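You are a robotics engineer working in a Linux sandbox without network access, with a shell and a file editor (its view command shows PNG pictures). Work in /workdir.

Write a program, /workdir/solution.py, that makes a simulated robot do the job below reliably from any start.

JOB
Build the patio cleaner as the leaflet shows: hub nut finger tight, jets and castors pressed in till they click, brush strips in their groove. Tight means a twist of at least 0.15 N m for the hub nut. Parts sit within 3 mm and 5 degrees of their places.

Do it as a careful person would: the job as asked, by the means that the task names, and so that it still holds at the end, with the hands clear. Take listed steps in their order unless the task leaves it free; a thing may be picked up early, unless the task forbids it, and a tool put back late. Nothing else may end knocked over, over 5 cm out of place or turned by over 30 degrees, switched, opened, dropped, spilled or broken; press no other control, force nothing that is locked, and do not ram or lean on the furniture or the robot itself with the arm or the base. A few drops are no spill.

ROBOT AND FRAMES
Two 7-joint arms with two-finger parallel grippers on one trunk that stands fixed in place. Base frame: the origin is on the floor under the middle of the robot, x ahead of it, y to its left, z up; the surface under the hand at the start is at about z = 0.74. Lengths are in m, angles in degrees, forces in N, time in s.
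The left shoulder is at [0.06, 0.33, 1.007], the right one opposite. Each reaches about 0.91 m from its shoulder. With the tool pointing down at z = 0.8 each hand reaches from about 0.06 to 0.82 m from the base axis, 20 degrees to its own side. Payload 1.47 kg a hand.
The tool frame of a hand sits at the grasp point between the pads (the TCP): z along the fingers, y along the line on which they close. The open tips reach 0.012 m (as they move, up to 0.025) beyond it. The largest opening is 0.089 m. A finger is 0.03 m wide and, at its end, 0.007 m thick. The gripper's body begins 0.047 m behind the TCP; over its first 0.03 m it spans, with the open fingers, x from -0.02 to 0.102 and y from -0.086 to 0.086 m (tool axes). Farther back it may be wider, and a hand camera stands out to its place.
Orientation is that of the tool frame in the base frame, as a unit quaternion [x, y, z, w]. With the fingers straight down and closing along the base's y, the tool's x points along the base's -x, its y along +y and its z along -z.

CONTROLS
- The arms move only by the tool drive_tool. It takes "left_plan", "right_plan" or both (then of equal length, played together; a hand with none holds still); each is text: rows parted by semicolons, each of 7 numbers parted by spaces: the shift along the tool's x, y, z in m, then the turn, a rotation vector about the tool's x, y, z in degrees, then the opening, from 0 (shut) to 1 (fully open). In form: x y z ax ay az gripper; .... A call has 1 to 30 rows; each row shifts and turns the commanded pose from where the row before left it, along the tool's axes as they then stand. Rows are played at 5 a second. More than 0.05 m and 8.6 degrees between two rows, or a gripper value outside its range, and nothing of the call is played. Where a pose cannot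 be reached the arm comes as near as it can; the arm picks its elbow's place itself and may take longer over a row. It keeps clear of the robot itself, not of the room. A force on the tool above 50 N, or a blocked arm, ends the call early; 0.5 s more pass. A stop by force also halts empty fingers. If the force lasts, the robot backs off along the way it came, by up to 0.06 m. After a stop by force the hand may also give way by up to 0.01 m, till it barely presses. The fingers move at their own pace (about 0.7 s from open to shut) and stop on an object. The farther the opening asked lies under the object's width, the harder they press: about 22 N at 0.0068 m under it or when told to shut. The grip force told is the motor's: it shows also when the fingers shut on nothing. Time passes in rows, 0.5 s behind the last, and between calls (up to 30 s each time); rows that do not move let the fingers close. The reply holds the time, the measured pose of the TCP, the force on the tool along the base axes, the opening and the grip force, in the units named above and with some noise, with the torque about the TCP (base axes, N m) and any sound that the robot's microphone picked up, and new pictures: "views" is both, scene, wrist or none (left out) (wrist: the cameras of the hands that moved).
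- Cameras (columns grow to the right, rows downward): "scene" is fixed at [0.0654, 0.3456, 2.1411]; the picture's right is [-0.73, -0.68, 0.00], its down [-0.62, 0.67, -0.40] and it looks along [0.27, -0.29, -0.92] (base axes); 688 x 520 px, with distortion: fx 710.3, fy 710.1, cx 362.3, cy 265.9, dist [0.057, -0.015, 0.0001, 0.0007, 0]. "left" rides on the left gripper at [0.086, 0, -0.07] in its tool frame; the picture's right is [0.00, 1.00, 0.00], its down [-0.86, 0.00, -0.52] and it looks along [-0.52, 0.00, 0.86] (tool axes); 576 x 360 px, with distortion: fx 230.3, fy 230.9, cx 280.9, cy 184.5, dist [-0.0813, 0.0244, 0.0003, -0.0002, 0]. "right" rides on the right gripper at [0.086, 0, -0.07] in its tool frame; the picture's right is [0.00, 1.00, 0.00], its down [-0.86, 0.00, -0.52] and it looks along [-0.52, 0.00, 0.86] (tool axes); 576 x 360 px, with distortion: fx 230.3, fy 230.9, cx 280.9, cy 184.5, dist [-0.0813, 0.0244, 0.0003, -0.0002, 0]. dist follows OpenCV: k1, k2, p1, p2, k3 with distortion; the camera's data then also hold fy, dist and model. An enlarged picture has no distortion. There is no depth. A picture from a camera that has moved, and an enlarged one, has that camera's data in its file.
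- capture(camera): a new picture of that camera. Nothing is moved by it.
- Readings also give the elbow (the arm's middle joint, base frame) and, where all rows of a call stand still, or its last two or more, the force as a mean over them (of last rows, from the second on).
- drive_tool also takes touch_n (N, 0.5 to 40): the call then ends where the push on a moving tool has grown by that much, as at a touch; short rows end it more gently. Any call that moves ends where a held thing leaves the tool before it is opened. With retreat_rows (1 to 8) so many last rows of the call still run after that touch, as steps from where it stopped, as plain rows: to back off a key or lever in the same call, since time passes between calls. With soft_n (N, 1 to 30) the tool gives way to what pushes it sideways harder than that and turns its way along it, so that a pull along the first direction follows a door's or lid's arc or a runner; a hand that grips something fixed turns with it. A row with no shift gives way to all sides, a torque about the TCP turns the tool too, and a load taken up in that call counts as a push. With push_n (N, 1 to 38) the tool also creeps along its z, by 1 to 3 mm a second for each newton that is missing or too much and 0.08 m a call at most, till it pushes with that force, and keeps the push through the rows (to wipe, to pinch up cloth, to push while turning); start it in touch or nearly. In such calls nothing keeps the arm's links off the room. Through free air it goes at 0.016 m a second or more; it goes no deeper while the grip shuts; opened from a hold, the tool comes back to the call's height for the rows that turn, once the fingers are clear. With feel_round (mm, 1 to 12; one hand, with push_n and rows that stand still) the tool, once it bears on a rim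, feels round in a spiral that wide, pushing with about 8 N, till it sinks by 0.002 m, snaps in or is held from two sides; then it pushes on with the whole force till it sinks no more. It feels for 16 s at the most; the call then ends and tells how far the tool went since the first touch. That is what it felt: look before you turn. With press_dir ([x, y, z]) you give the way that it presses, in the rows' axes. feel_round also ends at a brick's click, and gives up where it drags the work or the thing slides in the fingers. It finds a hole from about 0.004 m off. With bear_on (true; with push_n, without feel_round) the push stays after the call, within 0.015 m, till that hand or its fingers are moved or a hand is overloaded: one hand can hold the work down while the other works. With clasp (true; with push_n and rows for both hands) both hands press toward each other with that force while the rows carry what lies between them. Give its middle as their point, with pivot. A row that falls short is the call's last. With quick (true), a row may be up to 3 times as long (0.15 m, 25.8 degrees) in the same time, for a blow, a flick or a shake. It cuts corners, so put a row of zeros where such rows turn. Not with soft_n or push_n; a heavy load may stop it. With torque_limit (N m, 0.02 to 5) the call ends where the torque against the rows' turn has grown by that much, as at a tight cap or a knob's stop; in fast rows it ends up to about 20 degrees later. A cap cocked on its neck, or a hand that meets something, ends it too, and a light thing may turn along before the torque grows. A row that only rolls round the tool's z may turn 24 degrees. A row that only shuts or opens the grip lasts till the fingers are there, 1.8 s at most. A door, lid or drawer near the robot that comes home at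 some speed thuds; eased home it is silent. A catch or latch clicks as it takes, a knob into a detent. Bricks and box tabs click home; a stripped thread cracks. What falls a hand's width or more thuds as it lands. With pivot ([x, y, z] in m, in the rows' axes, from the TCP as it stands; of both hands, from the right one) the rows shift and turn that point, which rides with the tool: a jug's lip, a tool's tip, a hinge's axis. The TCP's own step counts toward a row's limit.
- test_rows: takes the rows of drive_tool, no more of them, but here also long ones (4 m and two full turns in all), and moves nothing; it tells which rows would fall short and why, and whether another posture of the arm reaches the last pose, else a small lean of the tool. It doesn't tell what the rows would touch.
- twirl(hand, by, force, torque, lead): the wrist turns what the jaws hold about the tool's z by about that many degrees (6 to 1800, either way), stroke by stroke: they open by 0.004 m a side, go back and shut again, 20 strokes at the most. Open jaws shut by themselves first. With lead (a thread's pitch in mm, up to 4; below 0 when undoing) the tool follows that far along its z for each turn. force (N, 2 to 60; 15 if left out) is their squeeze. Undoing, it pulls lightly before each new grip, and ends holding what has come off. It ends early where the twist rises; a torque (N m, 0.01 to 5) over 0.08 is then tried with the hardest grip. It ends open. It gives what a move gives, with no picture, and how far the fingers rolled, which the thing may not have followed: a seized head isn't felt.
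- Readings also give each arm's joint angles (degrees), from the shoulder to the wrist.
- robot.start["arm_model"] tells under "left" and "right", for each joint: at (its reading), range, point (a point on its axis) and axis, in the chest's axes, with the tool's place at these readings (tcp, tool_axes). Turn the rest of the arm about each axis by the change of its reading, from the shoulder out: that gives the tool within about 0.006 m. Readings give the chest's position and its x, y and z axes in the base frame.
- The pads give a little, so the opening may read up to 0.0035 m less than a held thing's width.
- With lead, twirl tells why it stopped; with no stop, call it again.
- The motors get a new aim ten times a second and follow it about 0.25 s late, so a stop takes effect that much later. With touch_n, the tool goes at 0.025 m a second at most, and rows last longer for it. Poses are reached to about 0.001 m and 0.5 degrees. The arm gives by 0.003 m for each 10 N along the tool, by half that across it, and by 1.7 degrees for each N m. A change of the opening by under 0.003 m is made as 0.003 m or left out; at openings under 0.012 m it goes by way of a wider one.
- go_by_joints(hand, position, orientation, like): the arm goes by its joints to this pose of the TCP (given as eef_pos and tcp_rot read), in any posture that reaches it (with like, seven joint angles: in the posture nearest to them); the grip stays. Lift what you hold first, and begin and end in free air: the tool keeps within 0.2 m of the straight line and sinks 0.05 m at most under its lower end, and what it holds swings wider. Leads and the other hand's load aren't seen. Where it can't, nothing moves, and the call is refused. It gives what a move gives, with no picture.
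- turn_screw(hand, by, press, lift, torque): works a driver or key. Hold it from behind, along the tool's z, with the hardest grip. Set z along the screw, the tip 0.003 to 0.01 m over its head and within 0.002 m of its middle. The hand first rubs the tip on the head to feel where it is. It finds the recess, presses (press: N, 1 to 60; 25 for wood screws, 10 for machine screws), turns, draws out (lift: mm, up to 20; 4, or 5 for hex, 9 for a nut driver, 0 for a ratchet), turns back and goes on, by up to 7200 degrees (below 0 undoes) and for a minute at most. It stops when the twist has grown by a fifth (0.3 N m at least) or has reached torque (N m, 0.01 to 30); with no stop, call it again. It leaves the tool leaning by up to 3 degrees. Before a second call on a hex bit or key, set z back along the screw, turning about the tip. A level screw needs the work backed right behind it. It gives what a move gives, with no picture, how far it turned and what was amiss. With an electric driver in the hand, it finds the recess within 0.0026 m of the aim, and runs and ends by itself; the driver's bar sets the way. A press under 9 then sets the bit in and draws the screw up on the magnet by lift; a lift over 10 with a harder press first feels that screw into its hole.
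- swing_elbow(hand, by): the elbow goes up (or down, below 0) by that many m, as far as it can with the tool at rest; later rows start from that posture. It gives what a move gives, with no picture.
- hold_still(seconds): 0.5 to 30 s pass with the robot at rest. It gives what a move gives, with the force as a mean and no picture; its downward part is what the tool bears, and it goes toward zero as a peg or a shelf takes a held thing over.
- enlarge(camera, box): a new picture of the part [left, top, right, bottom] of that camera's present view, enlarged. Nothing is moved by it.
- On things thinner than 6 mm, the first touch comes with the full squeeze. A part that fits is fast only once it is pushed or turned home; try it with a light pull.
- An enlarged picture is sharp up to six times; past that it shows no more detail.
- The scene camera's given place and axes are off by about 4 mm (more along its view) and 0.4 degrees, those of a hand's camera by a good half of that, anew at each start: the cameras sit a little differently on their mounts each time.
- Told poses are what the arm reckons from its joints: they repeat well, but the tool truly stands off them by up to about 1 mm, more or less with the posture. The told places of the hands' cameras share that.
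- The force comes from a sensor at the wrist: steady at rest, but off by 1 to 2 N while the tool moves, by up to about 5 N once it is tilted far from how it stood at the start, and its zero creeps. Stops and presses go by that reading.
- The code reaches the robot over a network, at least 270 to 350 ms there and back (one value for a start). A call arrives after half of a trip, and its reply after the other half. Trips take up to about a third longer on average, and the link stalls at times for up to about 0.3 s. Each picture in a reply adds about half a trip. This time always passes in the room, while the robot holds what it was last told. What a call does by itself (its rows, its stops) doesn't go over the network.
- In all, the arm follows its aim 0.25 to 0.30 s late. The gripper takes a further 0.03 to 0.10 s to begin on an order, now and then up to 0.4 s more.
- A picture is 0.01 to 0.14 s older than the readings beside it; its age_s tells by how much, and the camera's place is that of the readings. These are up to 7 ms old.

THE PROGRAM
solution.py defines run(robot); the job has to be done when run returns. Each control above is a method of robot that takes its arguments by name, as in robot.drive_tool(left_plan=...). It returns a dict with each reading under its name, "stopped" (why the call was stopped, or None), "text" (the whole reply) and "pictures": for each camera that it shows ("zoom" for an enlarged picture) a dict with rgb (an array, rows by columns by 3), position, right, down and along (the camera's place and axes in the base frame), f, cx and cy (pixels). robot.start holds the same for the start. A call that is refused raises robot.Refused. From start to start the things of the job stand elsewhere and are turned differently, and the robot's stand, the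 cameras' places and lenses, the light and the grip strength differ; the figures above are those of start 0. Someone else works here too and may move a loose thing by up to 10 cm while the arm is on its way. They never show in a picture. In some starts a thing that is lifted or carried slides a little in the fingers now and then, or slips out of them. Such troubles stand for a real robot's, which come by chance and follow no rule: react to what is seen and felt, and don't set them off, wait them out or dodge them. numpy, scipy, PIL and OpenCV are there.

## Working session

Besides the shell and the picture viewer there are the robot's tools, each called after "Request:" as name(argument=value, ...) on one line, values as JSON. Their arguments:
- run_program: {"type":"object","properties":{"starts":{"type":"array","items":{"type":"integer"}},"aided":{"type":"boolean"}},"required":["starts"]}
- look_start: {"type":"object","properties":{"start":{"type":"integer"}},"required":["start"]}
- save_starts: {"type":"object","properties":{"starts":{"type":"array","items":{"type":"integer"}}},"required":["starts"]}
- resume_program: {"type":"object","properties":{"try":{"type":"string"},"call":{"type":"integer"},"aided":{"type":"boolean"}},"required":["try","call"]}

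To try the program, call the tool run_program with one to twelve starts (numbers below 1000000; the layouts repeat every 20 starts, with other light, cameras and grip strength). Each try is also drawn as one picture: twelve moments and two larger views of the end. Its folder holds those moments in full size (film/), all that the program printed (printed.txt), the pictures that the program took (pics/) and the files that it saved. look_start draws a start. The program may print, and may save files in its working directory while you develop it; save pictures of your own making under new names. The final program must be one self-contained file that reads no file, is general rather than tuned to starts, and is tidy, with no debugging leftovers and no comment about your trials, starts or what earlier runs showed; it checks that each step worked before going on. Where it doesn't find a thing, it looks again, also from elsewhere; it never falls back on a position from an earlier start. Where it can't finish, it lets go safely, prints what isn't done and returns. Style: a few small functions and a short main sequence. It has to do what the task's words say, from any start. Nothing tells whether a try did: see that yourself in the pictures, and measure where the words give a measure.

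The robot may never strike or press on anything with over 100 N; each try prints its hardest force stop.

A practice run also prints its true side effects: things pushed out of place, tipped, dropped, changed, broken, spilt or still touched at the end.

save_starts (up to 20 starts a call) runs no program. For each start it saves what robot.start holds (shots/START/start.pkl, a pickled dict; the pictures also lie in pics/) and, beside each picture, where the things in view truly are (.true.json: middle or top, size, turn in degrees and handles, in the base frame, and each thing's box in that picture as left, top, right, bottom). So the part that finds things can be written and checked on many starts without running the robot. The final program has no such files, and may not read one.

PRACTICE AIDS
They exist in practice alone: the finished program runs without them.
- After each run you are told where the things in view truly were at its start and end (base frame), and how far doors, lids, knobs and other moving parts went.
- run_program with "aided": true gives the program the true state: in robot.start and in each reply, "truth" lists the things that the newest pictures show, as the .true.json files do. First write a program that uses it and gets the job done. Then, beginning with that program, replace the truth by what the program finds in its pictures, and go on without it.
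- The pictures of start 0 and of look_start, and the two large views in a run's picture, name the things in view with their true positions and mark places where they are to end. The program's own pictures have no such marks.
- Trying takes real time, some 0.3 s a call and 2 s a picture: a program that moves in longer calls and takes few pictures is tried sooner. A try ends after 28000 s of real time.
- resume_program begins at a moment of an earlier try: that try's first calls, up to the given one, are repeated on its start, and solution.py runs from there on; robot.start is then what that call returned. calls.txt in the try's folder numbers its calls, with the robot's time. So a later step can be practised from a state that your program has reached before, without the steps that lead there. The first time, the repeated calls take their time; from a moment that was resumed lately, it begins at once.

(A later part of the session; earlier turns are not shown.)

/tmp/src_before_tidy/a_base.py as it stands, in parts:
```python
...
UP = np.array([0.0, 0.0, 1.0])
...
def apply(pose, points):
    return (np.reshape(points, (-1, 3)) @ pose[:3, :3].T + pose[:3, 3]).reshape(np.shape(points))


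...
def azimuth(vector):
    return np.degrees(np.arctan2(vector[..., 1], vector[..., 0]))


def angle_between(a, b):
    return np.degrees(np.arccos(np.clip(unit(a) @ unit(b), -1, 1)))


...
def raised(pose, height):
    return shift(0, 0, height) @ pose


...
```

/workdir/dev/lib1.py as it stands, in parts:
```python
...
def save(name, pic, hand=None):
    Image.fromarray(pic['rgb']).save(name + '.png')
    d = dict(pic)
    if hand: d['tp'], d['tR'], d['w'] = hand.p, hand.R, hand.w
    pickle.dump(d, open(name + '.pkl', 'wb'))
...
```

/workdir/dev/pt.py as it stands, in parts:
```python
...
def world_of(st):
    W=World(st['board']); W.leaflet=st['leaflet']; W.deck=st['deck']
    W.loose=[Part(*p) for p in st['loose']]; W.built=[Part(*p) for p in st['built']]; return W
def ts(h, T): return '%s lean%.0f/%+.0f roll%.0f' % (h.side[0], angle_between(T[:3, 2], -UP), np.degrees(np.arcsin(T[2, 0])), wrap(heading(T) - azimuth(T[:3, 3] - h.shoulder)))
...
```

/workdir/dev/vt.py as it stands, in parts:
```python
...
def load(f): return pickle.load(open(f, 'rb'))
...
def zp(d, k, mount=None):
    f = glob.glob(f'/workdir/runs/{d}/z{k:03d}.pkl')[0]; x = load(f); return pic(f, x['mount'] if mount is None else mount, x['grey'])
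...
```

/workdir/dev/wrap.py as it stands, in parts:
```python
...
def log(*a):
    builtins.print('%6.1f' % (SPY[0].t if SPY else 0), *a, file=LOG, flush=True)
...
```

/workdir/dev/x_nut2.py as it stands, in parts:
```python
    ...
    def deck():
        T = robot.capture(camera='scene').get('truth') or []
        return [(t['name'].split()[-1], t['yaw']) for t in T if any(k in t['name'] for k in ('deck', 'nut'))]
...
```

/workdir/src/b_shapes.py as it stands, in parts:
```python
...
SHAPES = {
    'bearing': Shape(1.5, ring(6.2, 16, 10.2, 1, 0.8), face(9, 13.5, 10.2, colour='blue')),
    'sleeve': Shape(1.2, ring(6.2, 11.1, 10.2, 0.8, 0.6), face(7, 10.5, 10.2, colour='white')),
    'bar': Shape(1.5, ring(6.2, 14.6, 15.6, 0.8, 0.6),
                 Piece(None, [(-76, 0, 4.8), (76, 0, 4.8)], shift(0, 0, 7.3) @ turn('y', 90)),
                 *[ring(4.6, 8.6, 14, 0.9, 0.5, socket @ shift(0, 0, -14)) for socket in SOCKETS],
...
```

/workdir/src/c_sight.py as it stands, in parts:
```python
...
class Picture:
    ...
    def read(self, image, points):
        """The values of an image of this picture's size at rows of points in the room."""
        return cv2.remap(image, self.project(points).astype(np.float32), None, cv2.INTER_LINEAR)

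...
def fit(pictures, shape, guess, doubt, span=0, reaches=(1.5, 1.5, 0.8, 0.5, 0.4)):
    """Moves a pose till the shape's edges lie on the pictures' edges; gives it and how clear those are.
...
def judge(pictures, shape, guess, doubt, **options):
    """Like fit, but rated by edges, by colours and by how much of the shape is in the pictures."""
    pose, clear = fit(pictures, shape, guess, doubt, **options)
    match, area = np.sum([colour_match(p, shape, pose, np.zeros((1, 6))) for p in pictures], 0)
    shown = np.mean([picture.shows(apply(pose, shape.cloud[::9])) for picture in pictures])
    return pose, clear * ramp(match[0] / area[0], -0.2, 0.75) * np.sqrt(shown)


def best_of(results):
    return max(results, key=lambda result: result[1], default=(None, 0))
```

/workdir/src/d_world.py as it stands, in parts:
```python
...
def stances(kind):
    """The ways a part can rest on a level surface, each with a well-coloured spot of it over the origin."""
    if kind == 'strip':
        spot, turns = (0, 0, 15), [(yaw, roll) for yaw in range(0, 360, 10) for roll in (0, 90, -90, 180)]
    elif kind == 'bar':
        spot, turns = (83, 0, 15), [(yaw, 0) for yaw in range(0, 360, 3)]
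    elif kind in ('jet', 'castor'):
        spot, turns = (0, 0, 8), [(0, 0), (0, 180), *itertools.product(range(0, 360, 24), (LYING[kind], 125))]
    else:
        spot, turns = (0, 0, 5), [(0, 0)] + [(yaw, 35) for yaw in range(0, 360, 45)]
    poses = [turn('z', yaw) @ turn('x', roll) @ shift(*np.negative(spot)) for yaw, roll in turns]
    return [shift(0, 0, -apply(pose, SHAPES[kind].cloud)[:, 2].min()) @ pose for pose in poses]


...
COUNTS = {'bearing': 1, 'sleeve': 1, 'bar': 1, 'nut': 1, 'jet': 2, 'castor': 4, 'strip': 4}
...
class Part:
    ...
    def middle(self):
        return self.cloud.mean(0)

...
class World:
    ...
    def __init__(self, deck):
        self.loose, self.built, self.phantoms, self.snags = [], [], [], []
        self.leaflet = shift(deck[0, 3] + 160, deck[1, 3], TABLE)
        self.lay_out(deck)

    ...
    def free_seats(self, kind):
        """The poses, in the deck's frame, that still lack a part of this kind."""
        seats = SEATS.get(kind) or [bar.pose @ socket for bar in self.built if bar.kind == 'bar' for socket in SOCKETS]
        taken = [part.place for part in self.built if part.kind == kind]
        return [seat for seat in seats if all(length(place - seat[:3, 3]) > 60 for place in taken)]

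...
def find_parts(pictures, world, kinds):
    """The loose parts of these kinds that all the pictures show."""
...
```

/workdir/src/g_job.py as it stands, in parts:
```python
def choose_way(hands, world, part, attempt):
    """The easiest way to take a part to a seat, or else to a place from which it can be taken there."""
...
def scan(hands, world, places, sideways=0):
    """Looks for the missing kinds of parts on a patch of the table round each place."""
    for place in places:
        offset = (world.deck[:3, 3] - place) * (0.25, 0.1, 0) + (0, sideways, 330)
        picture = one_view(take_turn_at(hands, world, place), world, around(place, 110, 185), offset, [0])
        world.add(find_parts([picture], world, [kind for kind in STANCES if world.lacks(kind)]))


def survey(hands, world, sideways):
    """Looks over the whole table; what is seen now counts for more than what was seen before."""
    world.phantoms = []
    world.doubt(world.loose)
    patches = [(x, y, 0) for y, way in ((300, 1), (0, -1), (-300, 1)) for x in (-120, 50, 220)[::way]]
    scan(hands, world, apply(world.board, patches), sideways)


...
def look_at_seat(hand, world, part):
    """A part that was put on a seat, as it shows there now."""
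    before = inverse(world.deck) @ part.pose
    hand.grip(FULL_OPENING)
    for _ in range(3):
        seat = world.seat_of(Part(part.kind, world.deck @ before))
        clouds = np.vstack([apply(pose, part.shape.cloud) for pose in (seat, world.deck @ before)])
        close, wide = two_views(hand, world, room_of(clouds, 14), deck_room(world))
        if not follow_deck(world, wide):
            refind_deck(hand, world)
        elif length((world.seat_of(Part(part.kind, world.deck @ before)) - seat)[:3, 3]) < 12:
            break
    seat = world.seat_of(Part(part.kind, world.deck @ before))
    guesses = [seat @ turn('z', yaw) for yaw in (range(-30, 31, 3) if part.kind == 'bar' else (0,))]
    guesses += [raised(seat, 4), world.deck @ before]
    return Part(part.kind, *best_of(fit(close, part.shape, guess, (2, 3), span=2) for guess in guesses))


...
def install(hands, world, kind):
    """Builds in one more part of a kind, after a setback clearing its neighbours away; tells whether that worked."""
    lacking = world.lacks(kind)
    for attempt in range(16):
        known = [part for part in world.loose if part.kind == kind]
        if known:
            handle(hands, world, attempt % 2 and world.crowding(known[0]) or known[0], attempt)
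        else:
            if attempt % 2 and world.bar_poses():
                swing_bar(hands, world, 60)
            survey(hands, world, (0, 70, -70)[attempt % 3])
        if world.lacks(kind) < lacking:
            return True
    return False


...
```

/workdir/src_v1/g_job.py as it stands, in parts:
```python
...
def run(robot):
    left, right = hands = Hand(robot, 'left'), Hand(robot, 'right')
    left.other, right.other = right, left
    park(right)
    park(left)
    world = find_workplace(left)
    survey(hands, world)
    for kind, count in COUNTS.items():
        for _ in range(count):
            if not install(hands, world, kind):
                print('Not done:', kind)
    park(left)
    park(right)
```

View /workdir/pics/a.png

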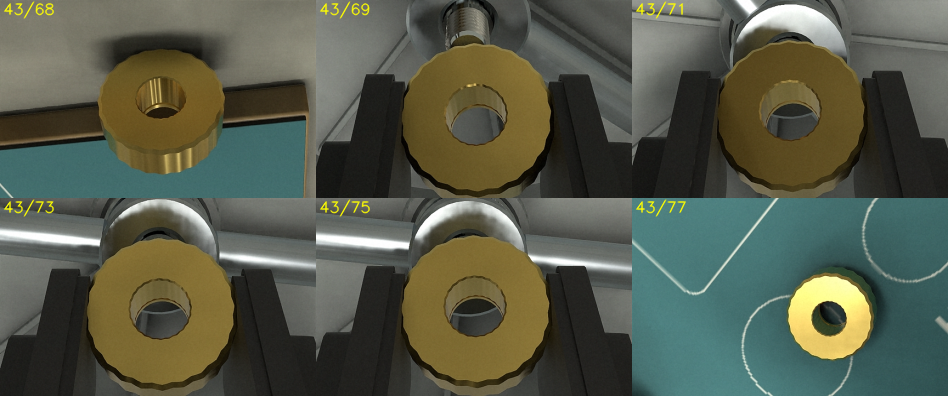

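```bash
cd /workdir && cat src/f_plan.py
```

```text
# ---------------------------------------------------------------- room for the hand

def hull(low, high, pitch):
    return np.vstack([block(low, high, pitch), -block(np.negative(high), np.negative(low), pitch)])


def gripper_skin(opening, width):
    """Points on the gripper, and on the room that its fingers sweep as they shut to a width."""
    tip, inner, outer = fingertips(width), width / 2, opening / 2
    knuckle = hull((-26, 4, -80), (26, 88, tip - 42), 12)
    knuckle[:, 1] *= np.interp(knuckle[:, 2], (-52, tip - 42), (62 + 0.28 * opening, outer + 33)) / 88
    half = np.vstack([hull((-15, inner, tip - 15), (15, outer + 7, tip), 4),
                      hull((-15, inner, tip - 42), (15, outer + 13, tip - 15), 9), knuckle,
                      hull((-58, 6, -150), (44, 51, -72), 18), hull((38, 5, -112), (118, 24, -52), 12),
                      hull((-72, 14, -330), (72, 72, -145), 36)])
    half = np.unique(half.round(2), axis=0)
    return np.vstack([half, half * (1, -1, 1)])


def release_skin(width):
    """The room that the gripper needs to let go of a part, less a little where the pads lie on it."""
    return gripper_skin(width + 8, width + 4)


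def loaded_skin(hand):
    skin = gripper_skin(hand.width, hand.width)
    return np.vstack([skin, hand.held.cloud[::5]]) if hand.held else skin


class Room:
    """The heights of everything on the table, grown sideways by several margins."""
    COSTS = {1: np.inf, 2: 5, 4: 1.5, 8: 0.5}

    def __init__(self, world):
        points, heights = world.obstacles(), world.floor.copy()
        np.maximum.at(heights.ravel(), self.cells(points), points[:, 2].astype(np.float32))
        heights = cv2.morphologyEx(heights, cv2.MORPH_CLOSE, np.ones((5, 5)))
        discs = [cv2.getStructuringElement(cv2.MORPH_ELLIPSE, (2 * margin + 1,) * 2) for margin in self.COSTS]
        self.heights = [cv2.dilate(heights, disc).ravel() for disc in discs]

    @staticmethod
    def cells(points):
        x, y = np.rint(points[..., 0]).clip(0, 1099), np.rint(points[..., 1] + 800).clip(0, 1599)
        return (1600 * x + y).astype(int)

    def tightness(self, poses, skin, lift=1.3):
        """A cost for each pose that grows as the skin nears things sideways; infinite where it meets them."""
        points = np.einsum('nij,mj->nmi', poses[:, :3, :3], skin, optimize=True) + poses[:, None, :3, 3]
        cells, lowest = self.cells(points), points[..., 2] - lift
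        return np.sum([np.where((heights[cells] > lowest).any(1), cost, 0)
                       for heights, cost in zip(self.heights, self.COSTS.values())], 0)

    def burden(self, hand, poses, skin, lift=1.3):
        """The effort and the tightness of poses together."""
        costs = hand.effort(poses).ravel()
        for chunk in np.array_split(np.flatnonzero(costs < np.inf), 1 + len(costs) // 300):
            costs[chunk] += self.tightness(poses.reshape(-1, 4, 4)[chunk], skin, lift)
        return costs.reshape(poses.shape[:-2])

    def gaps(self, height):
        """For each cell, how far it is from anything higher than this."""
        return ndimage.distance_transform_edt(self.heights[0].reshape(1100, 1600) < height).ravel()

    def hides(self, target, offsets):
        """Whether something stands in the line of sight from these offsets to the target."""
        rays = target + unit(offsets)[:, None] * np.arange(30, 150, 4)[:, None]
        return (self.heights[-1][self.cells(rays)] > rays[..., 2]).any(1)


def way_to(hand, room, goal):
    """A route up, across and down to a pose, no higher than it has to be."""
    skin = loaded_skin(hand)
    for height in range(860, 1100, 20):
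        corners = [raised(pose, max(height - pose[2, 3], 0)) for pose in (hand.aim, goal)]
        across = hand.route(corners, 20)[len(hand.route(corners[:1], 20)) - 1:]
        if not room.tightness(np.array(across), skin, 12).any():
            break
    return hand.route([*corners, goal]) + [goal] * 2


def travel(hand, world, goal):
    """Goes to a pose, once more from a fresh posture if the arm gets tangled; tells whether it got there."""
    room, held = Room(world), hand.held
    for _ in range(2):
        if hand.drive(way_to(hand, room, goal)) and np.abs(hand.angles - hand.posture(goal)[0])[4:].max() < 90:
            if hand.reply[hand.side + '_elbow'][2] < 1.15:
                hand.send('swing_elbow', hand=hand.side, by=0.3)
            hand.catch_up()
            return True
        if hand.held is not held:
            return False
        hand.move(raised(hand.aim, max(0, 930 - hand.aim[2, 3])))
        outward = (hand.aim[:3, 3] - hand.shoulder) * (1, 1, 0)
        hand.unwind(shift(*hand.shoulder + 400 * unit(outward)) @ downward(azimuth(outward)))
    hand.setbacks.append(goal)
    return False


def view_pose(target, offset, yaw):
    """The tool's pose that has its camera at an offset from the target, and the target clear of the fingers."""
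    sight = apply(downward(yaw) @ turn('y', -18), UP)
    return shift(*target + offset) @ rotation(swing(sight, -offset)) @ downward(yaw) @ shift(*-MOUNT[:3, 3])


def go_to_view(hand, world, target, offset, yaws, dislike=lambda offsets: 0):
    """Takes the camera to an offset from the target, or as near to that as the arm and the room allow."""
    detours = np.mgrid[-240:241:60, -240:241:60, :1].reshape(3, -1).T
    offsets = offset + np.repeat(detours[length(detours) < 260], len(yaws), 0)
    poses = np.array([view_pose(target, eye, yaw) for eye, yaw in zip(offsets, itertools.cycle(yaws))])
    costs = (length(offsets - offset) / 15 + np.abs(wrap(heading(poses) - heading(hand.aim))) / 90
             + Room(world).burden(hand, poses, loaded_skin(hand), 25) + dislike(offsets))
    if costs.min() < np.inf:
        travel(hand, world, poses[costs.argmin()])


def middle_of(points):
    return (points.min(0) + points.max(0)) / 2


def one_view(hand, world, points, offset, yaws=range(-135, 136, 45)):
    go_to_view(hand, world, middle_of(points), offset, yaws)
    return hand.picture(points)


def two_views(hand, world, *subjects):
    """For each subject (some points), two close pictures from well apart, with a free sight of the first."""
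    target, room, views = middle_of(subjects[0]), Room(world), []

    def dislike(offsets):
        return 15 * (room.hides(target, offsets) + sum(length(target + offsets - view[0].eye) < 110 for view in views))

    for side in np.array([75, -75]) * (1 if hand.aim[1, 3] > target[1] else -1):
        go_to_view(hand, world, target, np.array([0, side, 200]), range(-135, 136, 45), dislike)
        views.append([hand.picture(points) for points in subjects])
    return list(zip(*views))


# ---------------------------------------------------------------- ways to hold and to place a part

# For each kind: the height and width at which it is gripped; how far over its seat it meets the deck, and is let go.
GRIPPED = {'bearing': (5, 32), 'sleeve': (5, 22.2), 'bar': (7, 29.2), 'nut': (6, 28.2),
           'jet': (7, 17.8), 'castor': (11, 25.6), 'strip': (21, 7.6)}
ENTRY = {'bearing': (48, 5), 'sleeve': (38, 2), 'bar': (28, 2), 'nut': (11, 8.8),
         'jet': (10.3, 4.5), 'castor': (14.5, 4), 'strip': (7.3, 0)}
# Where the pads can lie on a part: how far off their middle, how far past it with their tips, and the risk of that.
PADS = np.array([(side, depth, (side / 8) ** 2 + (8 - depth) / 4 + 6 * (depth < 3) + 20 * (abs(side) > 10))
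                 for side in (0, -5, 5, -10, 10, -14, 14) for depth in (8, 5.5, 3, 1)])
Way = collections.namedtuple('Way', 'cost hand start end width opening to_seat', defaults=[True])


def release_poses(world, kind):
    spins = range(0, 360, {'strip': 360, 'bar': 180}.get(kind, 15))
    poses = [world.deck @ seat @ turn('z', spin) for seat in world.free_seats(kind) for spin in spins]
    return raised(np.reshape(poses, (-1, 4, 4)), ENTRY[kind][1])


def pinches(part):
    """Kinds of grip, the best first: the width, and frames in the part whose y axis the fingers close along."""
    height, width = GRIPPED[part.kind]
    up, (bottom, top) = part.pose[2, :3], np.percentile(part.shape.cloud[:, 2], (0, 100))
    spots = [along_arc(angle) for angle in ((0, -10, 10, -20, 20, -33, 33) if part.kind == 'strip' else (0,))]
    endwise = top - bottom, [spot @ shift(0, 0, (top + bottom) / 2) @ turn('x', roll)
                             for spot in spots[:1] + spots[5:] for roll in (90, -90)]
    if part.kind in LONG:
        across = [spot @ shift(0, 0, height) @ turn('z', yaw) for spot in spots[:5] for yaw in (0, 180)]
        return [(width, across), endwise]
    spins = [turn('z', azimuth(up) + yaw) for yaw in range(0, 360, 15)]
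    stem = [(9.5, [shift(0, 0, bottom + 4) @ spin for spin in spins])] if part.kind in LYING else []
    return [(width, [shift(0, 0, height) @ spin for spin in spins]), endwise, *stem]


def grasp_poses(part, width, frames):
    """Tool poses that pinch the part at these frames, and a cost for each that grows with the risk of a slip."""
    steepest = 30 if part.kind in LONG or part.pose[2, 2] > 0.95 else 70
    tip, cloud, poses, costs = fingertips(width), part.cloud[::4], [], []
    offsets = np.array([shift(side, 0, depth - tip) for side, depth, _ in PADS])
    askew = np.abs([(part.pose @ pinch)[2, 1] for pinch in frames])
    for pinch, slope in zip(frames, askew):
        _, across, _, middle = (part.pose @ pinch)[:3].T
        along = unit(across * across[2] - UP)
        for slant in range(-steepest, steepest + 1, 10) if slope < min(askew.min() + 0.3, 0.75) else ():
            centred = frame(np.c_[np.cross(across, along), across, along], middle) @ turn('y', slant)
            x, y, z = apply(inverse(centred), cloud).T
            fouled = (np.abs(y) > width / 2 + 3) & (np.abs(x - PADS[:, :1]) < 17) & (z < PADS[:, 1:2] + 2)
            poses.extend(centred @ offsets)
            costs.extend(np.where(fouled.any(1), np.inf, abs(pinch[0, 3]) / 20 + 4 * slope + PADS[:, 2]))
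    return np.reshape(poses, (-1, 4, 4)), np.array(costs)


def grasps(hand, room, part, pinch, daring):
    """The poses for a kind of grip that a hand has room for, the best first, with their openings and costs."""
    (width, _), (poses, risks), plays = pinch, grasp_poses(part, *pinch), np.array([10, 6.5, 3.5])
    poses, risks = poses[risks < daring], risks[risks < daring]
    costs = np.array([risks + (10 - play) / 2 + room.burden(hand, poses, gripper_skin(width + play, width))
                      for play in plays])
    best = np.argsort(costs.min(0))[:np.isfinite(costs).any(0).sum()]
    return poses[best], width + plays[costs.argmin(0)[best]], costs.min(0)[best]


def transfers(hand, room, part, pinch, daring, targets, surcharges=0):
    """A few easy ways for a hand to take a part to one of the target poses with a kind of grip."""
    starts, openings, costs = (values[:120000 // len(targets)] for values in grasps(hand, room, part, pinch, daring))
    ends = (targets[None] @ (inverse(part.pose) @ starts)[:, None]).reshape(-1, 4, 4)
    totals = (costs[:, None] + hand.effort(ends).reshape(-1, len(targets)) + surcharges).ravel()
    skin, ways = release_skin(pinch[0]), []
    totals[room.tightness(ends, skin[ConvexHull(skin).vertices]) == np.inf] = np.inf
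    order = np.argsort(totals)[:min(8000, np.isfinite(totals).sum())]
    for chunk in np.array_split(order, 1 + len(order) // 400):
        if len(ways) < 6:
            totals[chunk] += room.tightness(ends[chunk], skin)
            ways += [Way(totals[i], hand, starts[i // len(targets)], ends[i], pinch[0], openings[i // len(targets)])
                     for i in chunk[np.argsort(totals[chunk])][:60:10] if totals[i] < np.inf]
    return ways


def pushers():
    """Poses of the shut fingers that reach below the origin, just behind it, and a cost for each."""
    skin, poses, costs = gripper_skin(0, 0), [], []
    for roll, slant, depth, aside in itertools.product(range(0, 360, 90), (0, -25, 25), (4, 7, 10), (0, -8, 8)):
        tool = turn('x', slant) @ downward(roll)
        x, y, z = apply(tool, skin).T
        low = z < z.min() + depth
        poses.append(shift(-4 - x[low].max(), aside - y[low].mean(), -depth - z.min()) @ tool)
        costs.append((12 + 2 * abs(aside)) / np.ptp(y[low]) * 4 - depth / 2)
    return np.array(poses), np.array(costs)


def shoves(hand, world, part):
    """Paths for the shut fingers that push a part into the open, and a cost for each."""
    room, (poses, risks), paths, costs = Room(world), pushers(), [], []
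    gaps = room.gaps(part.cloud[:, 2].min() + 4)
    for yaw, far in itertools.product(range(0, 360, 15), (30, 60)):
        ahead = shift(*part.middle) @ turn('z', yaw)
        x, y, z = apply(inverse(ahead), part.cloud).T
        behind, top = x[np.abs(y) < 17].min(), z[np.abs(y) < 17].max()
        passed = gaps[room.cells(part.cloud + np.linspace(0, far, 7)[:, None, None] * ahead[:3, 0])]
        astray = ~world.is_open(apply(ahead, [(far + 30, 0, 0)]))
        paths.extend(np.stack([ahead @ shift(behind + step, 0, top) @ poses for step in (0, far / 2, far + 4)], 1))
        costs.extend(risks + 200 * np.mean(passed == 0) - min(passed[-1].min(), 25) / 2 + far / 30 + 50 * astray)
    return paths, costs + room.burden(hand, np.array(paths), gripper_skin(0, 0)).mean(1)


def onward_costs(hands, world, kind, poses):
    """How hard it would be to take a part to a seat from each of these poses, which differ in place and yaw."""
    part, room, seats = Part(kind, poses[0]), Room(world), release_poses(world, kind)
    width, frames = pinches(part)[0]
    starts, risks = grasp_poses(part, width, frames)
    costs, skin = np.full(len(poses), 30.0), gripper_skin(width + 10, width)
    risks += room.tightness(starts, skin)
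    best = np.arange(0, len(risks), len(PADS)) + risks.reshape(-1, len(PADS)).argmin(1)
    best = best[np.argsort(risks[best])[:30]]
    grips = inverse(part.pose) @ starts[best]
    for hand in hands:
        finishes = room.burden(hand, seats[None] @ grips[:, None], release_skin(width)).min(1, initial=np.inf)
        for grip, finish in zip(grips, risks[best] + finishes):
            if finish < 20:
                costs = np.minimum(costs, finish + room.burden(hand, poses @ grip, skin))
    return costs


def free_spots(world, part):
    """Level places on the table with room for a part, and a cost for each."""
    spots = apply(world.board, np.mgrid[-150:111:37, -450:451:45, :1].reshape(3, -1).T)
    radius = length(part.cloud - part.middle).max()
    gaps = cKDTree(world.obstacles()[:, :2]).query(spots[:, :2])[0] - radius
    level = np.ptp([world.ground(spots + corner) for corner in around(0, radius + 5, radius + 5)], axis=0) == 0
    costs = (np.maximum(50 - gaps, 0) / 10 + length(spots - (part.middle + world.deck[:3, 3]) / 2) / 150
             + 20 * ~level + 99 * (gaps < 8) + 6 * sum(length(spots - snag) < 70 for snag in world.snags))
    spots[:, 2] = world.ground(spots)
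    best = np.argsort(costs)[:45]
    return spots[best], costs[best]


def is_cradled(part):
    """Whether a part is a strip that lies on its back, to which it would roll back from any slant."""
    return part.kind == 'strip' and part.pose[2, 1] < -0.7


def lay_downs(hands, world, part, count):
    """Poses from which a part, once let go, comes to lie handily for a new grip, and a cost for each.

    It may be let go at a slant, to fall the rest of the way. An upturned part gets onto its side first.
    """
    def tilted(angle, drop=0):
        pose = turn('x', angle) @ turn('z', 90 - upside)
        cloud = apply(pose, part.shape.cloud)
        return shift(*-cloud.mean(0)[:2], 0.5 + drop - cloud[:, 2].min()) @ pose

    tilt, home = angle_between(part.pose[:3, 2], UP), LYING.get(part.kind, 0)
    goal, upside, slants = home, azimuth(part.pose[2, :3]), () if is_cradled(part) else (22, 29)
    if tilt > home + 135:
        goal, upside, slants = (90, -90, (43,)) if part.kind == 'strip' else (90, upside, (10,))
    releases = [(tilted(goal), 0), (tilted(tilt), abs(tilt - home) / 4)]
    releases += [(tilted(goal + np.copysign(slant, tilt - goal), drop), slant / 10 + drop / 2)
                 for slant in slants for drop in (0, 5, 10) if slant < abs(tilt - goal)]
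    spots, costs = free_spots(world, part)
    places = np.array([shift(*spot) @ turn('z', yaw) for spot in spots for yaw in range(0, 360, 30)])
    costs = np.repeat(costs, 12) + onward_costs(hands, world, part.kind, places @ tilted(home, -1.2))
    best = np.argsort(costs)[:count // len(releases)]
    return (np.vstack([places[best] @ pose for pose, _ in releases]),
            np.concatenate([costs[best] + cost for _, cost in releases]))
```

```bash
cd /workdir && grep -H -E "inspect .*\] (nut|bearing|sleeve|bar) " runs/*/log.txt | awk '{for(i=1;i<=NF;i++) if($i=="tilt"){split($(i+1),a,"/"); if(a[2]>45) print}}' | sed -E 's/ +/ /g' | cut -c6-150; echo; for f in runs/0[1-3]*_start*/log.txt; do awk -v f=$f '/pick z.* ok/{p=1} /inspect z/{k=$6} /left the tool/{print k}' $f; done | sort | uniq -c; ls -d runs/0[1-3]*_start* | wc -l; cat dev/v3.py | cut -c1-250
```

```text
018_start9/log.txt: 508.3 inspect z66 #205 [1s] nut [459 95 760] err [-0.1 -0.8 -1. ] tilt 1/180 yaw 91.1/-87.0 q0.67
018_start9/log.txt: 567.0 inspect z75 #239 [1s] nut [495 99 803] err [ 0.1 -0.8 -1.3] tilt 2/180 yaw -0.0/-120.0 q0.68
018_start9/log.txt: 844.3 inspect z81 #262 [1s] nut [495 100 803] err [-0.4 -0.6 -1. ] tilt 1/180 yaw -0.0/-118.0 q0.69
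018_start9/log.txt:1121.4 inspect z87 #285 [1s] nut [493 100 803] err [ 0.3 -1.1 -1.1] tilt 2/180 yaw -0.2/-118.0 q0.70
018_start9/log.txt:1398.7 inspect z93 #308 [1s] nut [493 100 803] err [-0.4 -1.2 -1.4] tilt 4/180 yaw -0.1/-111.0 q0.71
018_start9/log.txt:1675.6 inspect z99 #331 [1s] nut [492 99 803] err [ 0.3 -0.9 -0.9] tilt 2/180 yaw -0.2/-104.0 q0.66
018_start9/log.txt:1944.9 inspect z105 #353 [1s] nut [491 98 803] err [ 0.2 -0.8 -1.1] tilt 3/180 yaw -0.2/-103.0 q0.70
018_start9/log.txt:2221.3 inspect z111 #376 [1s] nut [490 99 803] err [ 0.3 -1.1 -1.2] tilt 4/180 yaw -0.3/-103.0 q0.68
018_start9/log.txt:2496.8 inspect z117 #399 [1s] nut [490 100 803] err [-0.3 -1.2 -0.9] tilt 1/180 yaw -0.5/-103.0 q0.68
018_start9/log.txt:2773.8 inspect z123 #422 [1s] nut [489 100 803] err [-0.3 -0.2 -1.2] tilt 3/180 yaw -0.5/-101.0 q0.69
018_start9/log.txt:3048.7 inspect z129 #445 [1s] nut [487 100 803] err [ 0.5 -1.1 -1.1] tilt 3/180 yaw -0.5/-102.0 q0.68
018_start9/log.txt:3324.4 inspect z135 #468 [1s] nut [487 100 803] err [ 0.1 -1. -1.3] tilt 4/180 yaw -0.5/-102.0 q0.70
033_start43/log.txt: 527.3 inspect z67 #214 [1s] nut [ 454 -374 751] err [ 0.3 -0.5 -1.8] tilt 35/90 yaw -3.8/-8.0 q0.40

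      1 bearing
     14 castor
      3 jet
      5 nut
      3 strip
79
"""first survey of runs: best detections per kind against truth"""
exec(open('/workdir/dev/pt.py').read().split("if __name__")[0])
KINDS=sys.argv[2].split(',') if len(sys.argv)>2 else list(STANCES)
def one(d):
    cv2.setNumThreads(1); name=os.path.basename(d); fs=sorted(glob.glob(d+'/tile*.pkl'))[:9]; st=load(fs[-1]); W=world_of(st); W.loose=[]; allp=[]; T=[]; t0=time.time()
    for f in fs:
        p=zp(name,int(f[-7:-4])); r=find_parts([p],W,KINDS); W.add(r); allp+=r; T+=p.truth
    def good(x):
        c=apply(x.pose,MID[x.kind]); return [t for t in T if x.kind in t['name'] and length(np.array(t['centre'])*1000-c)<12]
    out=[]
    for k in KINDS:
        mine=[x for x in W.loose if x.kind==k]; false=[x.quality for x in allp if x.kind==k and not good(x)]
        out.append(k[:3]+' '+','.join(('%.2f'%x.quality)[1:]+('!FALSE' if not good(x) else '!t%.0f/%d'%(angle_between(x.pose[:3,2],UP),good(x)[0]['tilt']) if abs(angle_between(x.pose[:3,2],UP)-good(x)[0]['tilt'])>20 else '') for x in mine)+('!MISS' i
    return '%s [%.0fs] '%(name,time.time()-t0)+' | '.join(out)
with Pool(2) as P:
    for r in P.imap(one,sorted(sum([glob.glob('/workdir/runs/'+g) for g in sys.argv[1].split(',')],[]))): print(r,flush=True)
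```

```bash
cd /workdir && python3 - <<'EOF'
import re
p='src/d_world.py'; s=open(p).read()
s=s.replace("[(0, 0)] + [(yaw, 35) for yaw in range(0, 360, 45)]","[(0, 0), *itertools.product(range(0, 360, 45), (35, 90))]")
open(p,'w').write(s)
EOF
cat dev/pl.py | cut -c1-200 | head -20; cat > dev/n4.py <<'EOF'
exec(open('/workdir/dev/pt.py').read().split("if __name__")[0])
name='033_start43'; d='/workdir/runs/'+name
for k in (64,65):
    W=world_of(load(d+'/tile%03d.pkl'%k))
    for p in find_parts([zp(name,k)],W,['nut']): print(k,p.middle.round(),angle_between(p.pose[:3,2],UP).round(),azimuth(p.pose[:3,2]).round(),round(p.quality,2))
st=load(d+'/insp066.pkl'); W=world_of(st)
for p in find_parts([zp(name,66),zp(name,67)],W,['nut']):
    print(p.middle.round(),angle_between(p.pose[:3,2],UP).round(),azimuth(p.pose[:3,2]).round(),round(p.quality,2))
    W.loose=[o for o in W.loose if o.kind!='nut']
    for att in (0,1):
        w=choose_way((L,H),W,p,att); print(w and (w.cost,ts(w.hand,w.start),ts(w.hand,w.end),w.to_seat,w.width))
print([t for t in load(d+'/z067.pkl')['truth'] if 'nut' in t['name']])
EOF
OMP_NUM_THREADS=1 python3 dev/n4.py
```

```text
exec(open('/workdir/dev/vt.py').read())
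for f in sorted(glob.glob('/workdir/src/[e-g]_*.py')): exec(compile(open(f).read(), f, 'exec'))
class R: start=load('/workdir/shots/15/start.pkl')
L,H=Hand(R,'left'),Hand(R,'right')
def FK(h,q):
    s=-h.sign
    return shift(*h.shoulder)@turn('z',s*q[0])@turn('y',q[1])@turn('z',s*q[2])@shift(52.5,0,293)@turn('y',q[3])@shift(-77.5,0,342.5)@turn('z',s*q[4])@turn('y',q[5])@shift(-76,0,246.8)@turn('z',s*q[6]+
64 [ 454. -374.  754.] 90.0 83.0 0.44
65 [ 454. -374.  754.] 90.0 81.0 0.44
[ 454. -375.  754.] 90.0 -99.0 0.66
(np.float64(13.800783571717915), 'r lean30/-30 roll-91', 'r lean60/+60 roll90', True, 28.2)
(np.float64(13.800783571717915), 'r lean30/-30 roll-91', 'r lean60/+60 roll90', True, 28.2)
[{'name': 'hub nut', 'centre': [0.454, -0.373, 0.753], 'size': [0.028, 0.027, 0.013], 'yaw': -8.0, 'tilt': 90, 'foot_top_z': [0.74, 0.767]}]
```

```bash
cd /workdir && OMP_NUM_THREADS=1 timeout 580 python3 dev/v3.py '033_start*,025_start*' bearing,nut,sleeve
```

```text
025_start22 [10s] bea .52 | nut .65 (f.31) | sle .53 (f.53)
025_start23 [10s] bea .54 | nut .59 (f.27) | sle .58!FALSE (f.58)
025_start25 [11s] bea .50 | nut .66 (f.30) | sle .57!FALSE (f.57)
025_start26 [11s] bea .45 | nut .38!FALSE (f.38) | sle .59 (f.52)
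025_start29 [10s] bea .52 | nut .73 (f.26) | sle .60 (f.58)
025_start30 [11s] bea !MISS | nut .69 | sle .55!FALSE (f.55)
025_start32 [11s] bea .44 | nut .63 (f.37) | sle .55 (f.35)
025_start35 [11s] bea .56 | nut .73 (f.51) | sle .61 (f.58)
025_start37 [10s] bea .48 | nut .72 (f.25) | sle .53 (f.37)
025_start38 [11s] bea .51 | nut .72 (f.27) | sle .60 (f.59)
025_start39 [10s] bea !MISS | nut .62 (f.38) | sle .59!FALSE (f.59)
025_start76 [9s] bea .48 | nut .74 (f.55) | sle .61 (f.38)
033_start40 [10s] bea .52 | nut .60 (f.29) | sle .59 (f.48)
033_start41 [10s] bea .52 | nut .70 (f.26) | sle .59 (f.59)
033_start42 [11s] bea .54 | nut .67 (f.29) | sle .54 (f.38)
033_start43 [12s] bea .59 | nut .57 | sle .64!FALSE (f.64)
033_start44 [10s] bea .49 | nut !MISS (f.25) | sle .62!FALSE (f.62)
033_start45 [10s] bea .50 | nut .67 (f.33) | sle .58!FALSE (f.58)
033_start47 [10s] bea .37!t34/0 | nut .30!FALSE (f.30) | sle .63!FALSE (f.63)
033_start48 [11s] bea .49 | nut .69 (f.40) | sle .62!FALSE (f.62)
033_start51 [9s] bea .52 | nut .63 (f.27) | sle .63!FALSE (f.63)
033_start53 [11s] bea .45 | nut .69 | sle .59!FALSE (f.59)
033_start54 [11s] bea .54 | nut .56 (f.28) | sle .59!FALSE (f.59)
033_start59 [14s] bea !MISS | nut .68 (f.31) | sle .60!FALSE (f.60)
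```

```bash
cd /workdir && python3 - <<'EOF'
p='src/d_world.py'; s=open(p).read()
s=s.replace("""        spot, turns = (0, 0, 5), [(0, 0), *itertools.product(range(0, 360, 45), (35, 90))]""","""        spot, turns = (0, 0, 5), [(0, 0), *itertools.product(range(0, 360, 45), (35, 90) if kind == 'nut' else (35,))]""")
open(p,'w').write(s)
EOF
OMP_NUM_THREADS=1 timeout 580 python3 dev/v3.py '033_start*,025_start*' bearing,nut,sleeve; grep -h scan runs/033_start{44,47}/log.txt | sed -E 's/ +/ /g' | cut -c1-330 | head -8
```

```text
025_start22 [10s] bea .52 | nut .65 (f.31) | sle .53 (f.35)
025_start23 [9s] bea .54 | nut .59 (f.27) | sle .54 (f.36)
025_start25 [11s] bea .50 | nut .66 (f.30) | sle .54 (f.33)
025_start26 [11s] bea .45 | nut .38!FALSE (f.38) | sle .59 (f.36)
025_start29 [12s] bea .52 | nut .73 (f.26) | sle .60 (f.37)
025_start30 [11s] bea .50 | nut .69 | sle .58 (f.32)
025_start32 [15s] bea .44 | nut .63 (f.37) | sle .55
025_start35 [14s] bea .56 | nut .73 (f.51) | sle .61 (f.39)
025_start37 [11s] bea .48 | nut .72 (f.25) | sle .53 (f.38)
025_start38 [13s] bea .38!t30/0 (f.35) | nut .72 (f.27) | sle .59 (f.27)
025_start39 [14s] bea !MISS | nut .62 (f.38) | sle .53 (f.42)
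025_start76 [12s] bea .48 | nut .74 (f.55) | sle .61 (f.32)
033_start40 [13s] bea .52 | nut .60 (f.29) | sle .59 (f.33)
033_start41 [14s] bea .52 | nut .70 (f.26) | sle .58 (f.39)
033_start42 [12s] bea .54 | nut .67 (f.29) | sle .54 (f.35)
033_start43 [12s] bea .59 | nut .57 | sle .56 (f.27)
033_start44 [12s] bea .49 | nut .25!FALSE (f.25) | sle .59
033_start45 [13s] bea .49 | nut .67 (f.33) | sle .53 (f.36)
033_start47 [12s] bea .37!t34/0 | nut .30!FALSE (f.30) | sle .58 (f.35)
033_start48 [12s] bea .49 | nut .69 (f.40) | sle .56 (f.34)
033_start51 [9s] bea .52 | nut .63 (f.27) | sle .63 (f.32)
033_start53 [11s] bea .45 | nut .69 | sle .53
033_start54 [12s] bea .54 | nut .56 (f.28) | sle .58 (f.34)
033_start59 [14s] bea !MISS | nut .68 (f.31) | sle .54 (f.37)
 141.8 scan z17 #40 [54s] str(459,339)0.60 sle(341,48)0.59 str(520,340)0.55 bar(383,-242)0.55 jet(604,-43)0.54 str(591,382)0.52 bea(346,-57)0.49 cas(632,-28)0.47 str(395,339)0.47 cas(532,-211)0.46 cas(629,-87)0.46 jet(505,-289)0.46 cas(643,-202)0.40
 428.5 scan z53 #168 [28s] str(459,339)0.60 str(595,386)0.57 cas(633,-32)0.56 str(520,339)0.56 cas(664,-205)0.53 cas(628,-90)0.52 jet(603,-44)0.49 str(396,339)0.48 jet(505,-289)0.48 cas(537,-199)0.43
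 515.0 scan z63 #198 [24s] nut(392,-144)0.74 cas(664,-205)0.57 str(395,337)0.53 jet(505,-292)0.53 str(519,337)0.51 cas(626,-72)0.49 str(458,338)0.48 str(589,381)0.47 jet(604,-42)0.47 cas(532,-211)0.45 cas(634,-31)0.41
 144.6 scan z17 #48 [44s] str(509,289)0.65 bar(476,-199)0.64 cas(518,-102)0.59 sle(438,-271)0.58 str(570,290)0.57 str(606,368)0.53 cas(705,4)0.51 jet(669,-135)0.49 jet(537,-239)0.47 str(379,291)0.45 cas(669,-288)0.45 cas(657,-205)0.41 bea(419,-126)0.37
 405.3 scan z53 #163 [24s] str(509,288)0.63 cas(518,-103)0.57 str(570,290)0.57 str(606,367)0.53 nut(386,-163)0.52 jet(669,-135)0.51 cas(705,5)0.50 jet(537,-239)0.48 str(375,292)0.41 cas(674,-289)0.39 cas(657,-205)0.38
```

```bash
cd /workdir && cat dev/crop.py | cut -c1-200; python3 dev/crop.py 033_start44 392,-143,757 brass; cp pics/a.png pics/b.png; python3 dev/crop.py 033_start59 369,-214,757 blue; python3 -c "
from PIL import Image
a,b=Image.open('/workdir/pics/b.png'),Image.open('/workdir/pics/a.png'); print(a.size,b.size)
c=Image.new('RGB',(max(a.width,b.width),a.height+b.height)); c.paste(a,(0,0)); c.paste(b,(0,a.height)); c.thumbnail((1100,700)); c.save('/workdir/pics/a.png')"
```

```text
"""crop.py run x,y,z colour [n]: crops of survey tiles round a place"""
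exec(open('/workdir/dev/pl.py').read())
ims=[]; d=sys.argv[1]; c=np.array(eval(sys.argv[2]),float)
for f in sorted(glob.glob(f'/workdir/runs/{d}/tile*.pkl'))[int(sys.argv[4]) if len(sys.argv)>4 else 0:]:
    k=int(f[-7:-4]); p=zp(d,k)
    if not p.shows(c[None]).all(): continue
    uv=p.project(c); rgb=load(f'/workdir/runs/{d}/z{k:03d}.pkl')['rgb']
    a=cv2.getRectSubPix(rgb,(80,80),tuple(map(float,uv))); b=cv2.getRectSubPix(p.colours[sys.argv[3]],(80,80),tuple(map(float,uv)))
    im=cv2.resize(np.vstack([a,np.dstack([b*255]*3).astype(np.uint8)]),None,fx=2.2,fy=2.2,interpolation=cv2.INTER_CUBIC)
    cv2.putText(im,'%d %.0fdeg az%.0f'%(k,angle_between(p.eye-c,UP),azimuth(p.eye-c)),(3,14),0,.5,(255,255,0),1,cv2.LINE_AA); ims.append(im)
sheet(ims[:16],8)
(1408, 352) (1408, 352)
```

View /workdir/pics/a.png

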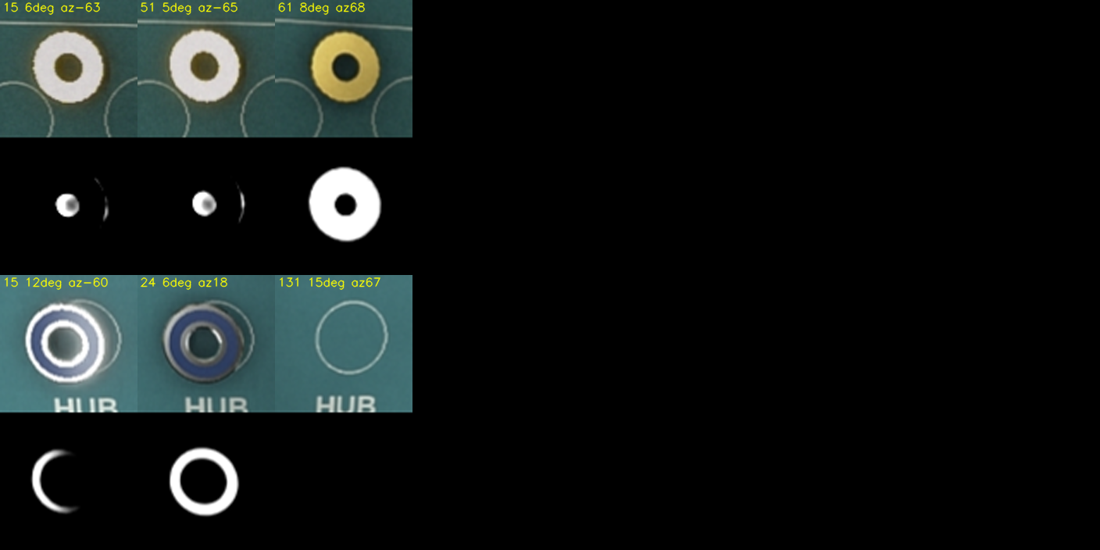

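```bash
cd /workdir && cat > dev/s1.py <<'EOF'
"""scores of present and absent parts on seats"""
exec(open('/workdir/dev/pt.py').read().split("if __name__")[0])
import re
NEXT={'bearing':'sleeve','sleeve':'bar','bar':'nut'}
def one(d):
    cv2.setNumThreads(1); name=os.path.basename(d); out=[]; L_=open(d+'/log.txt').read().split('\n')
    for i,l in enumerate(L_):
        m=re.search(r'look_at_seat z(\d+) #(\d+) \[\d+s\] (\w+) ',l)
        if not m or 'install' not in L_[i+1]: continue
        k,kind=int(m[1]),m[3]; st=load(d+'/state%04d.pkl'%int(m[2])); W=world_of(st)
        close=[zp(name,k-3),zp(name,k-1)]; wide=[zp(name,k-2),zp(name,k)]
        tests=[(kind,W.deck@W.built[-1].pose,close,1)]
        if kind in NEXT: tests.append((NEXT[kind],W.deck@W.free_seats(NEXT[kind])[0],close,0))
        if kind in('nut','jet','castor'):
            for kk in ('jet','castor','strip'):
                if W.free_seats(kk): tests.append((kk,W.deck@W.free_seats(kk)[0],wide,0))
        for kk,seat,pics,there in tests:
            gs=[seat,raised(seat,4)]
            out.append((kk,there,best_of(fit(pics,SHAPES[kk],g,(2,3),span=2) for g in gs)[1],best_of(judge(pics,SHAPES[kk],g,(2,3),span=2) for g in gs)[1]))
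    return out
with Pool(2) as P: R=sum(P.map(one,sorted(glob.glob('/workdir/runs/033_start*')+glob.glob('/workdir/runs/025_start*'))),[])
for kind in COUNTS:
    for there in (1,0):
        a=np.array([r[2:] for r in R if r[0]==kind and r[1]==there])
        if len(a): print(kind,there,len(a),'fit',np.sort(a[:,0])[[0,1,2,-2,-1]].round(2).tolist(),'judge',np.sort(a[:,1])[[0,1,2,-2,-1]].round(2).tolist())
EOF
OMP_NUM_THREADS=1 timeout 580 python3 dev/s1.py
```

```text
bearing 1 24 fit [0.5, 0.5, 0.51, 0.61, 0.62] judge [0.49, 0.5, 0.5, 0.61, 0.62]
sleeve 1 24 fit [0.48, 0.49, 0.49, 0.57, 0.57] judge [0.46, 0.47, 0.48, 0.54, 0.54]
sleeve 0 24 fit [0.27, 0.28, 0.29, 0.37, 0.38] judge [0.08, 0.08, 0.08, 0.11, 0.12]
bar 1 23 fit [0.54, 0.54, 0.55, 0.62, 0.64] judge [0.54, 0.54, 0.55, 0.62, 0.64]
bar 0 24 fit [0.23, 0.23, 0.26, 0.39, 0.39] judge [0.03, 0.04, 0.04, 0.06, 0.06]
nut 1 23 fit [0.61, 0.62, 0.66, 0.74, 0.75] judge [0.61, 0.62, 0.66, 0.74, 0.75]
nut 0 23 fit [0.24, 0.24, 0.24, 0.29, 0.31] judge [0.05, 0.05, 0.05, 0.06, 0.07]
jet 1 44 fit [0.36, 0.59, 0.62, 0.77, 0.78] judge [0.08, 0.59, 0.62, 0.77, 0.78]
jet 0 45 fit [0.11, 0.21, 0.22, 0.42, 0.49] judge [0.02, 0.04, 0.04, 0.1, 0.1]
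castor 1 88 fit [0.55, 0.56, 0.57, 0.66, 0.66] judge [0.55, 0.55, 0.56, 0.66, 0.66]
castor 0 133 fit [0.0, 0.0, 0.0, 0.27, 0.28] judge [0.0, 0.0, 0.0, 0.13, 0.14]
strip 1 88 fit [0.49, 0.52, 0.52, 0.65, 0.66] judge [0.49, 0.5, 0.5, 0.64, 0.66]
strip 0 155 fit [0.25, 0.25, 0.26, 0.43, 0.46] judge [0.04, 0.04, 0.04, 0.17, 0.17]
```

```bash
cd /workdir && python3 - <<'EOF'
p='src/g_job.py'; s=open(p).read()
s=s.replace("best_of(fit(close, part.shape, guess, (2, 3), span=2) for guess in guesses)","best_of(judge(close, part.shape, guess, (2, 3), span=2) for guess in guesses)")
s=s.replace('''def survey(hands, world, sideways):
    """Looks over the whole table; what is seen now counts for more than what was seen before."""''','''def survey(hands, world):
    """Looks over the whole table, each time from other places; what is seen now counts for more than before."""''')
s=s.replace("scan(hands, world, apply(world.board, patches), sideways)","scan(hands, world, apply(world.board, patches), next(world.vantages))")
s=s.replace("survey(hands, world, (0, 70, -70)[attempt % 3])","survey(hands, world)")
open(p,'w').write(s)
p='src/d_world.py'; s=open(p).read()
s=s.replace("""        self.loose, self.built, self.phantoms, self.snags = [], [], [], []
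""","""        self.loose, self.built, self.phantoms, self.snags = [], [], [], []
        self.vantages = itertools.cycle((0, 70, -70))
""")
open(p,'w').write(s)
EOF
dev/lg.sh 033_start51 540 860 190 | grep -v -E "follow_deck|scan z"; python3 - <<'EOF'
import re
for l in open('/workdir/runs/033_start51/log.txt'):
    if 'calibrate' in l: print(l[:200])
EOF
```

```text
 547.9 look_at_seat z53 #173 [5s] nut [545 -1 803] err [-0.3 -1.2 -0.7] tilt 0/0 yaw -0.4/65.0 q0.62 off [-0.3 -0.3 -0.4] []
 547.9 install z53 #173 [8s] ======== nut True
 561.9 inspect z55 #177 [1s] jet [690 18 749] err [0.7 -0.9 -0.3] tilt 93/93 yaw 8.8/-155.0 q0.58
 570.8 choose_way z55 #180 [1s] c40.0 l [696 18 772] lean 10 cam-10 roll -145 w24+4 in hand [10. -5.5 21.9] RELAY l [647 405 773] lean 10 cam-10 roll -7
 582.5 pick z56 #185 FAILED w37.8 fit q0.29 d [-1.2 -0.9 -0.2 -0.1 -0. 1.1]
 610.2 inspect z60 #194 [1s] jet [689 19 749] err [0. -0.1 0.2] tilt 93/93 yaw 9.8/-155.0 q0.61
 610.2 choose_way z60 #195 [1s] c44.8 l [696 19 770] lean 10 cam-10 roll -145 w24+6 in hand [10. -5.6 19.4] RELAY l [647 404 770] lean 10 cam-10 roll -7
 624.4 pick z61 #200 FAILED w37.1 fit q0.29 d [-1.1 -0.4 -0.1 -0.1 -0. 1.8]
 652.3 inspect z65 #209 [1s] jet [689 19 749] err [-0. -0. 0.] tilt 93/93 yaw 10.0/-155.0 q0.63
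 652.3 choose_way z65 #210 [1s] c55.3 l [695 19 774] lean 10 cam-10 roll -144 w24+4 in hand [10. -5.5 23.9] RELAY l [648 405 775] lean 10 cam-10 roll -8
 666.0 pick z66 #215 FAILED w37.4 fit q0.30 d [0.4 0.2 -0. 0.2 0. -1.3]
 692.9 inspect z70 #224 [1s] jet [689 19 749] err [-0. -0.1 -0.2] tilt 93/93 yaw 10.1/-155.0 q0.65
 692.9 choose_way z70 #225 [1s] c57.3 l [695 19 774] lean 10 cam-10 roll -144 w24+4 in hand [10. -5.6 23.9] RELAY l [648 405 775] lean 10 cam-10 roll -8
 703.3 pick z71 #229 FAILED w37.4 fit q0.32 d [0.5 0.5 -0.1 0.1 0. -1.]
 730.1 inspect z75 #238 [1s] jet [689 19 749] err [-0.2 -0.1 -0.1] tilt 93/93 yaw 10.5/-155.0 q0.66
 730.1 choose_way z75 #238 [1s] NONE
 745.2 shove z75 #244 [1s] jet from [688.5 20.4 749.] by [15.3 -26.5 0.] q1.0
 756.2 inspect z77 #249 [1s] jet [698 0 749] err [-0.4 -0.2 -0.] tilt 93/93 yaw 28.9/-136.0 q0.63
 756.2 choose_way z77 #249 [1s] NONE
 773.6 shove z77 #254 jet from [696.9 1.1 749.] by [14.9 -55.6 0.] q1.0
 785.7 inspect z79 #260 [1s] NONE for jet [712. -55. 749.] q1.00
 810.2 inspect z83 #268 [1s] jet [699 -23 749] err [-0.5 0.2 -0.1] tilt 93/93 yaw -9.2/175.0 q0.67
 825.0 choose_way z83 #275 [1s] c47.0 r [699 -24 771] lean 10 cam-10 roll 145 w24+10 in hand [5. -5.6 21.9] RELAY r [431 -315 782] lean 10 cam-10 roll -33
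 849.9 pick z84 #289 ok w23.8 fit q0.54 d [0.2 0.2 0.1 -0. 0. -1.2]
  27.9 calibrate z4 #9 [0s] [-0.5 -1.3 -0.5  0.1 -0.  -0. ] deck [545   0 779] err [-0.2  0.4  0. ] tilt 0/0 yaw 0.0/-90.0

 113.3 calibrate z14 #37 [0s] [-2.2 -1.4  1.9  0.1 -0.2  0. ] deck [545   0 779] err [ 0.2 -0.   0.1] tilt 0/0 yaw 0.1/-90.0
```

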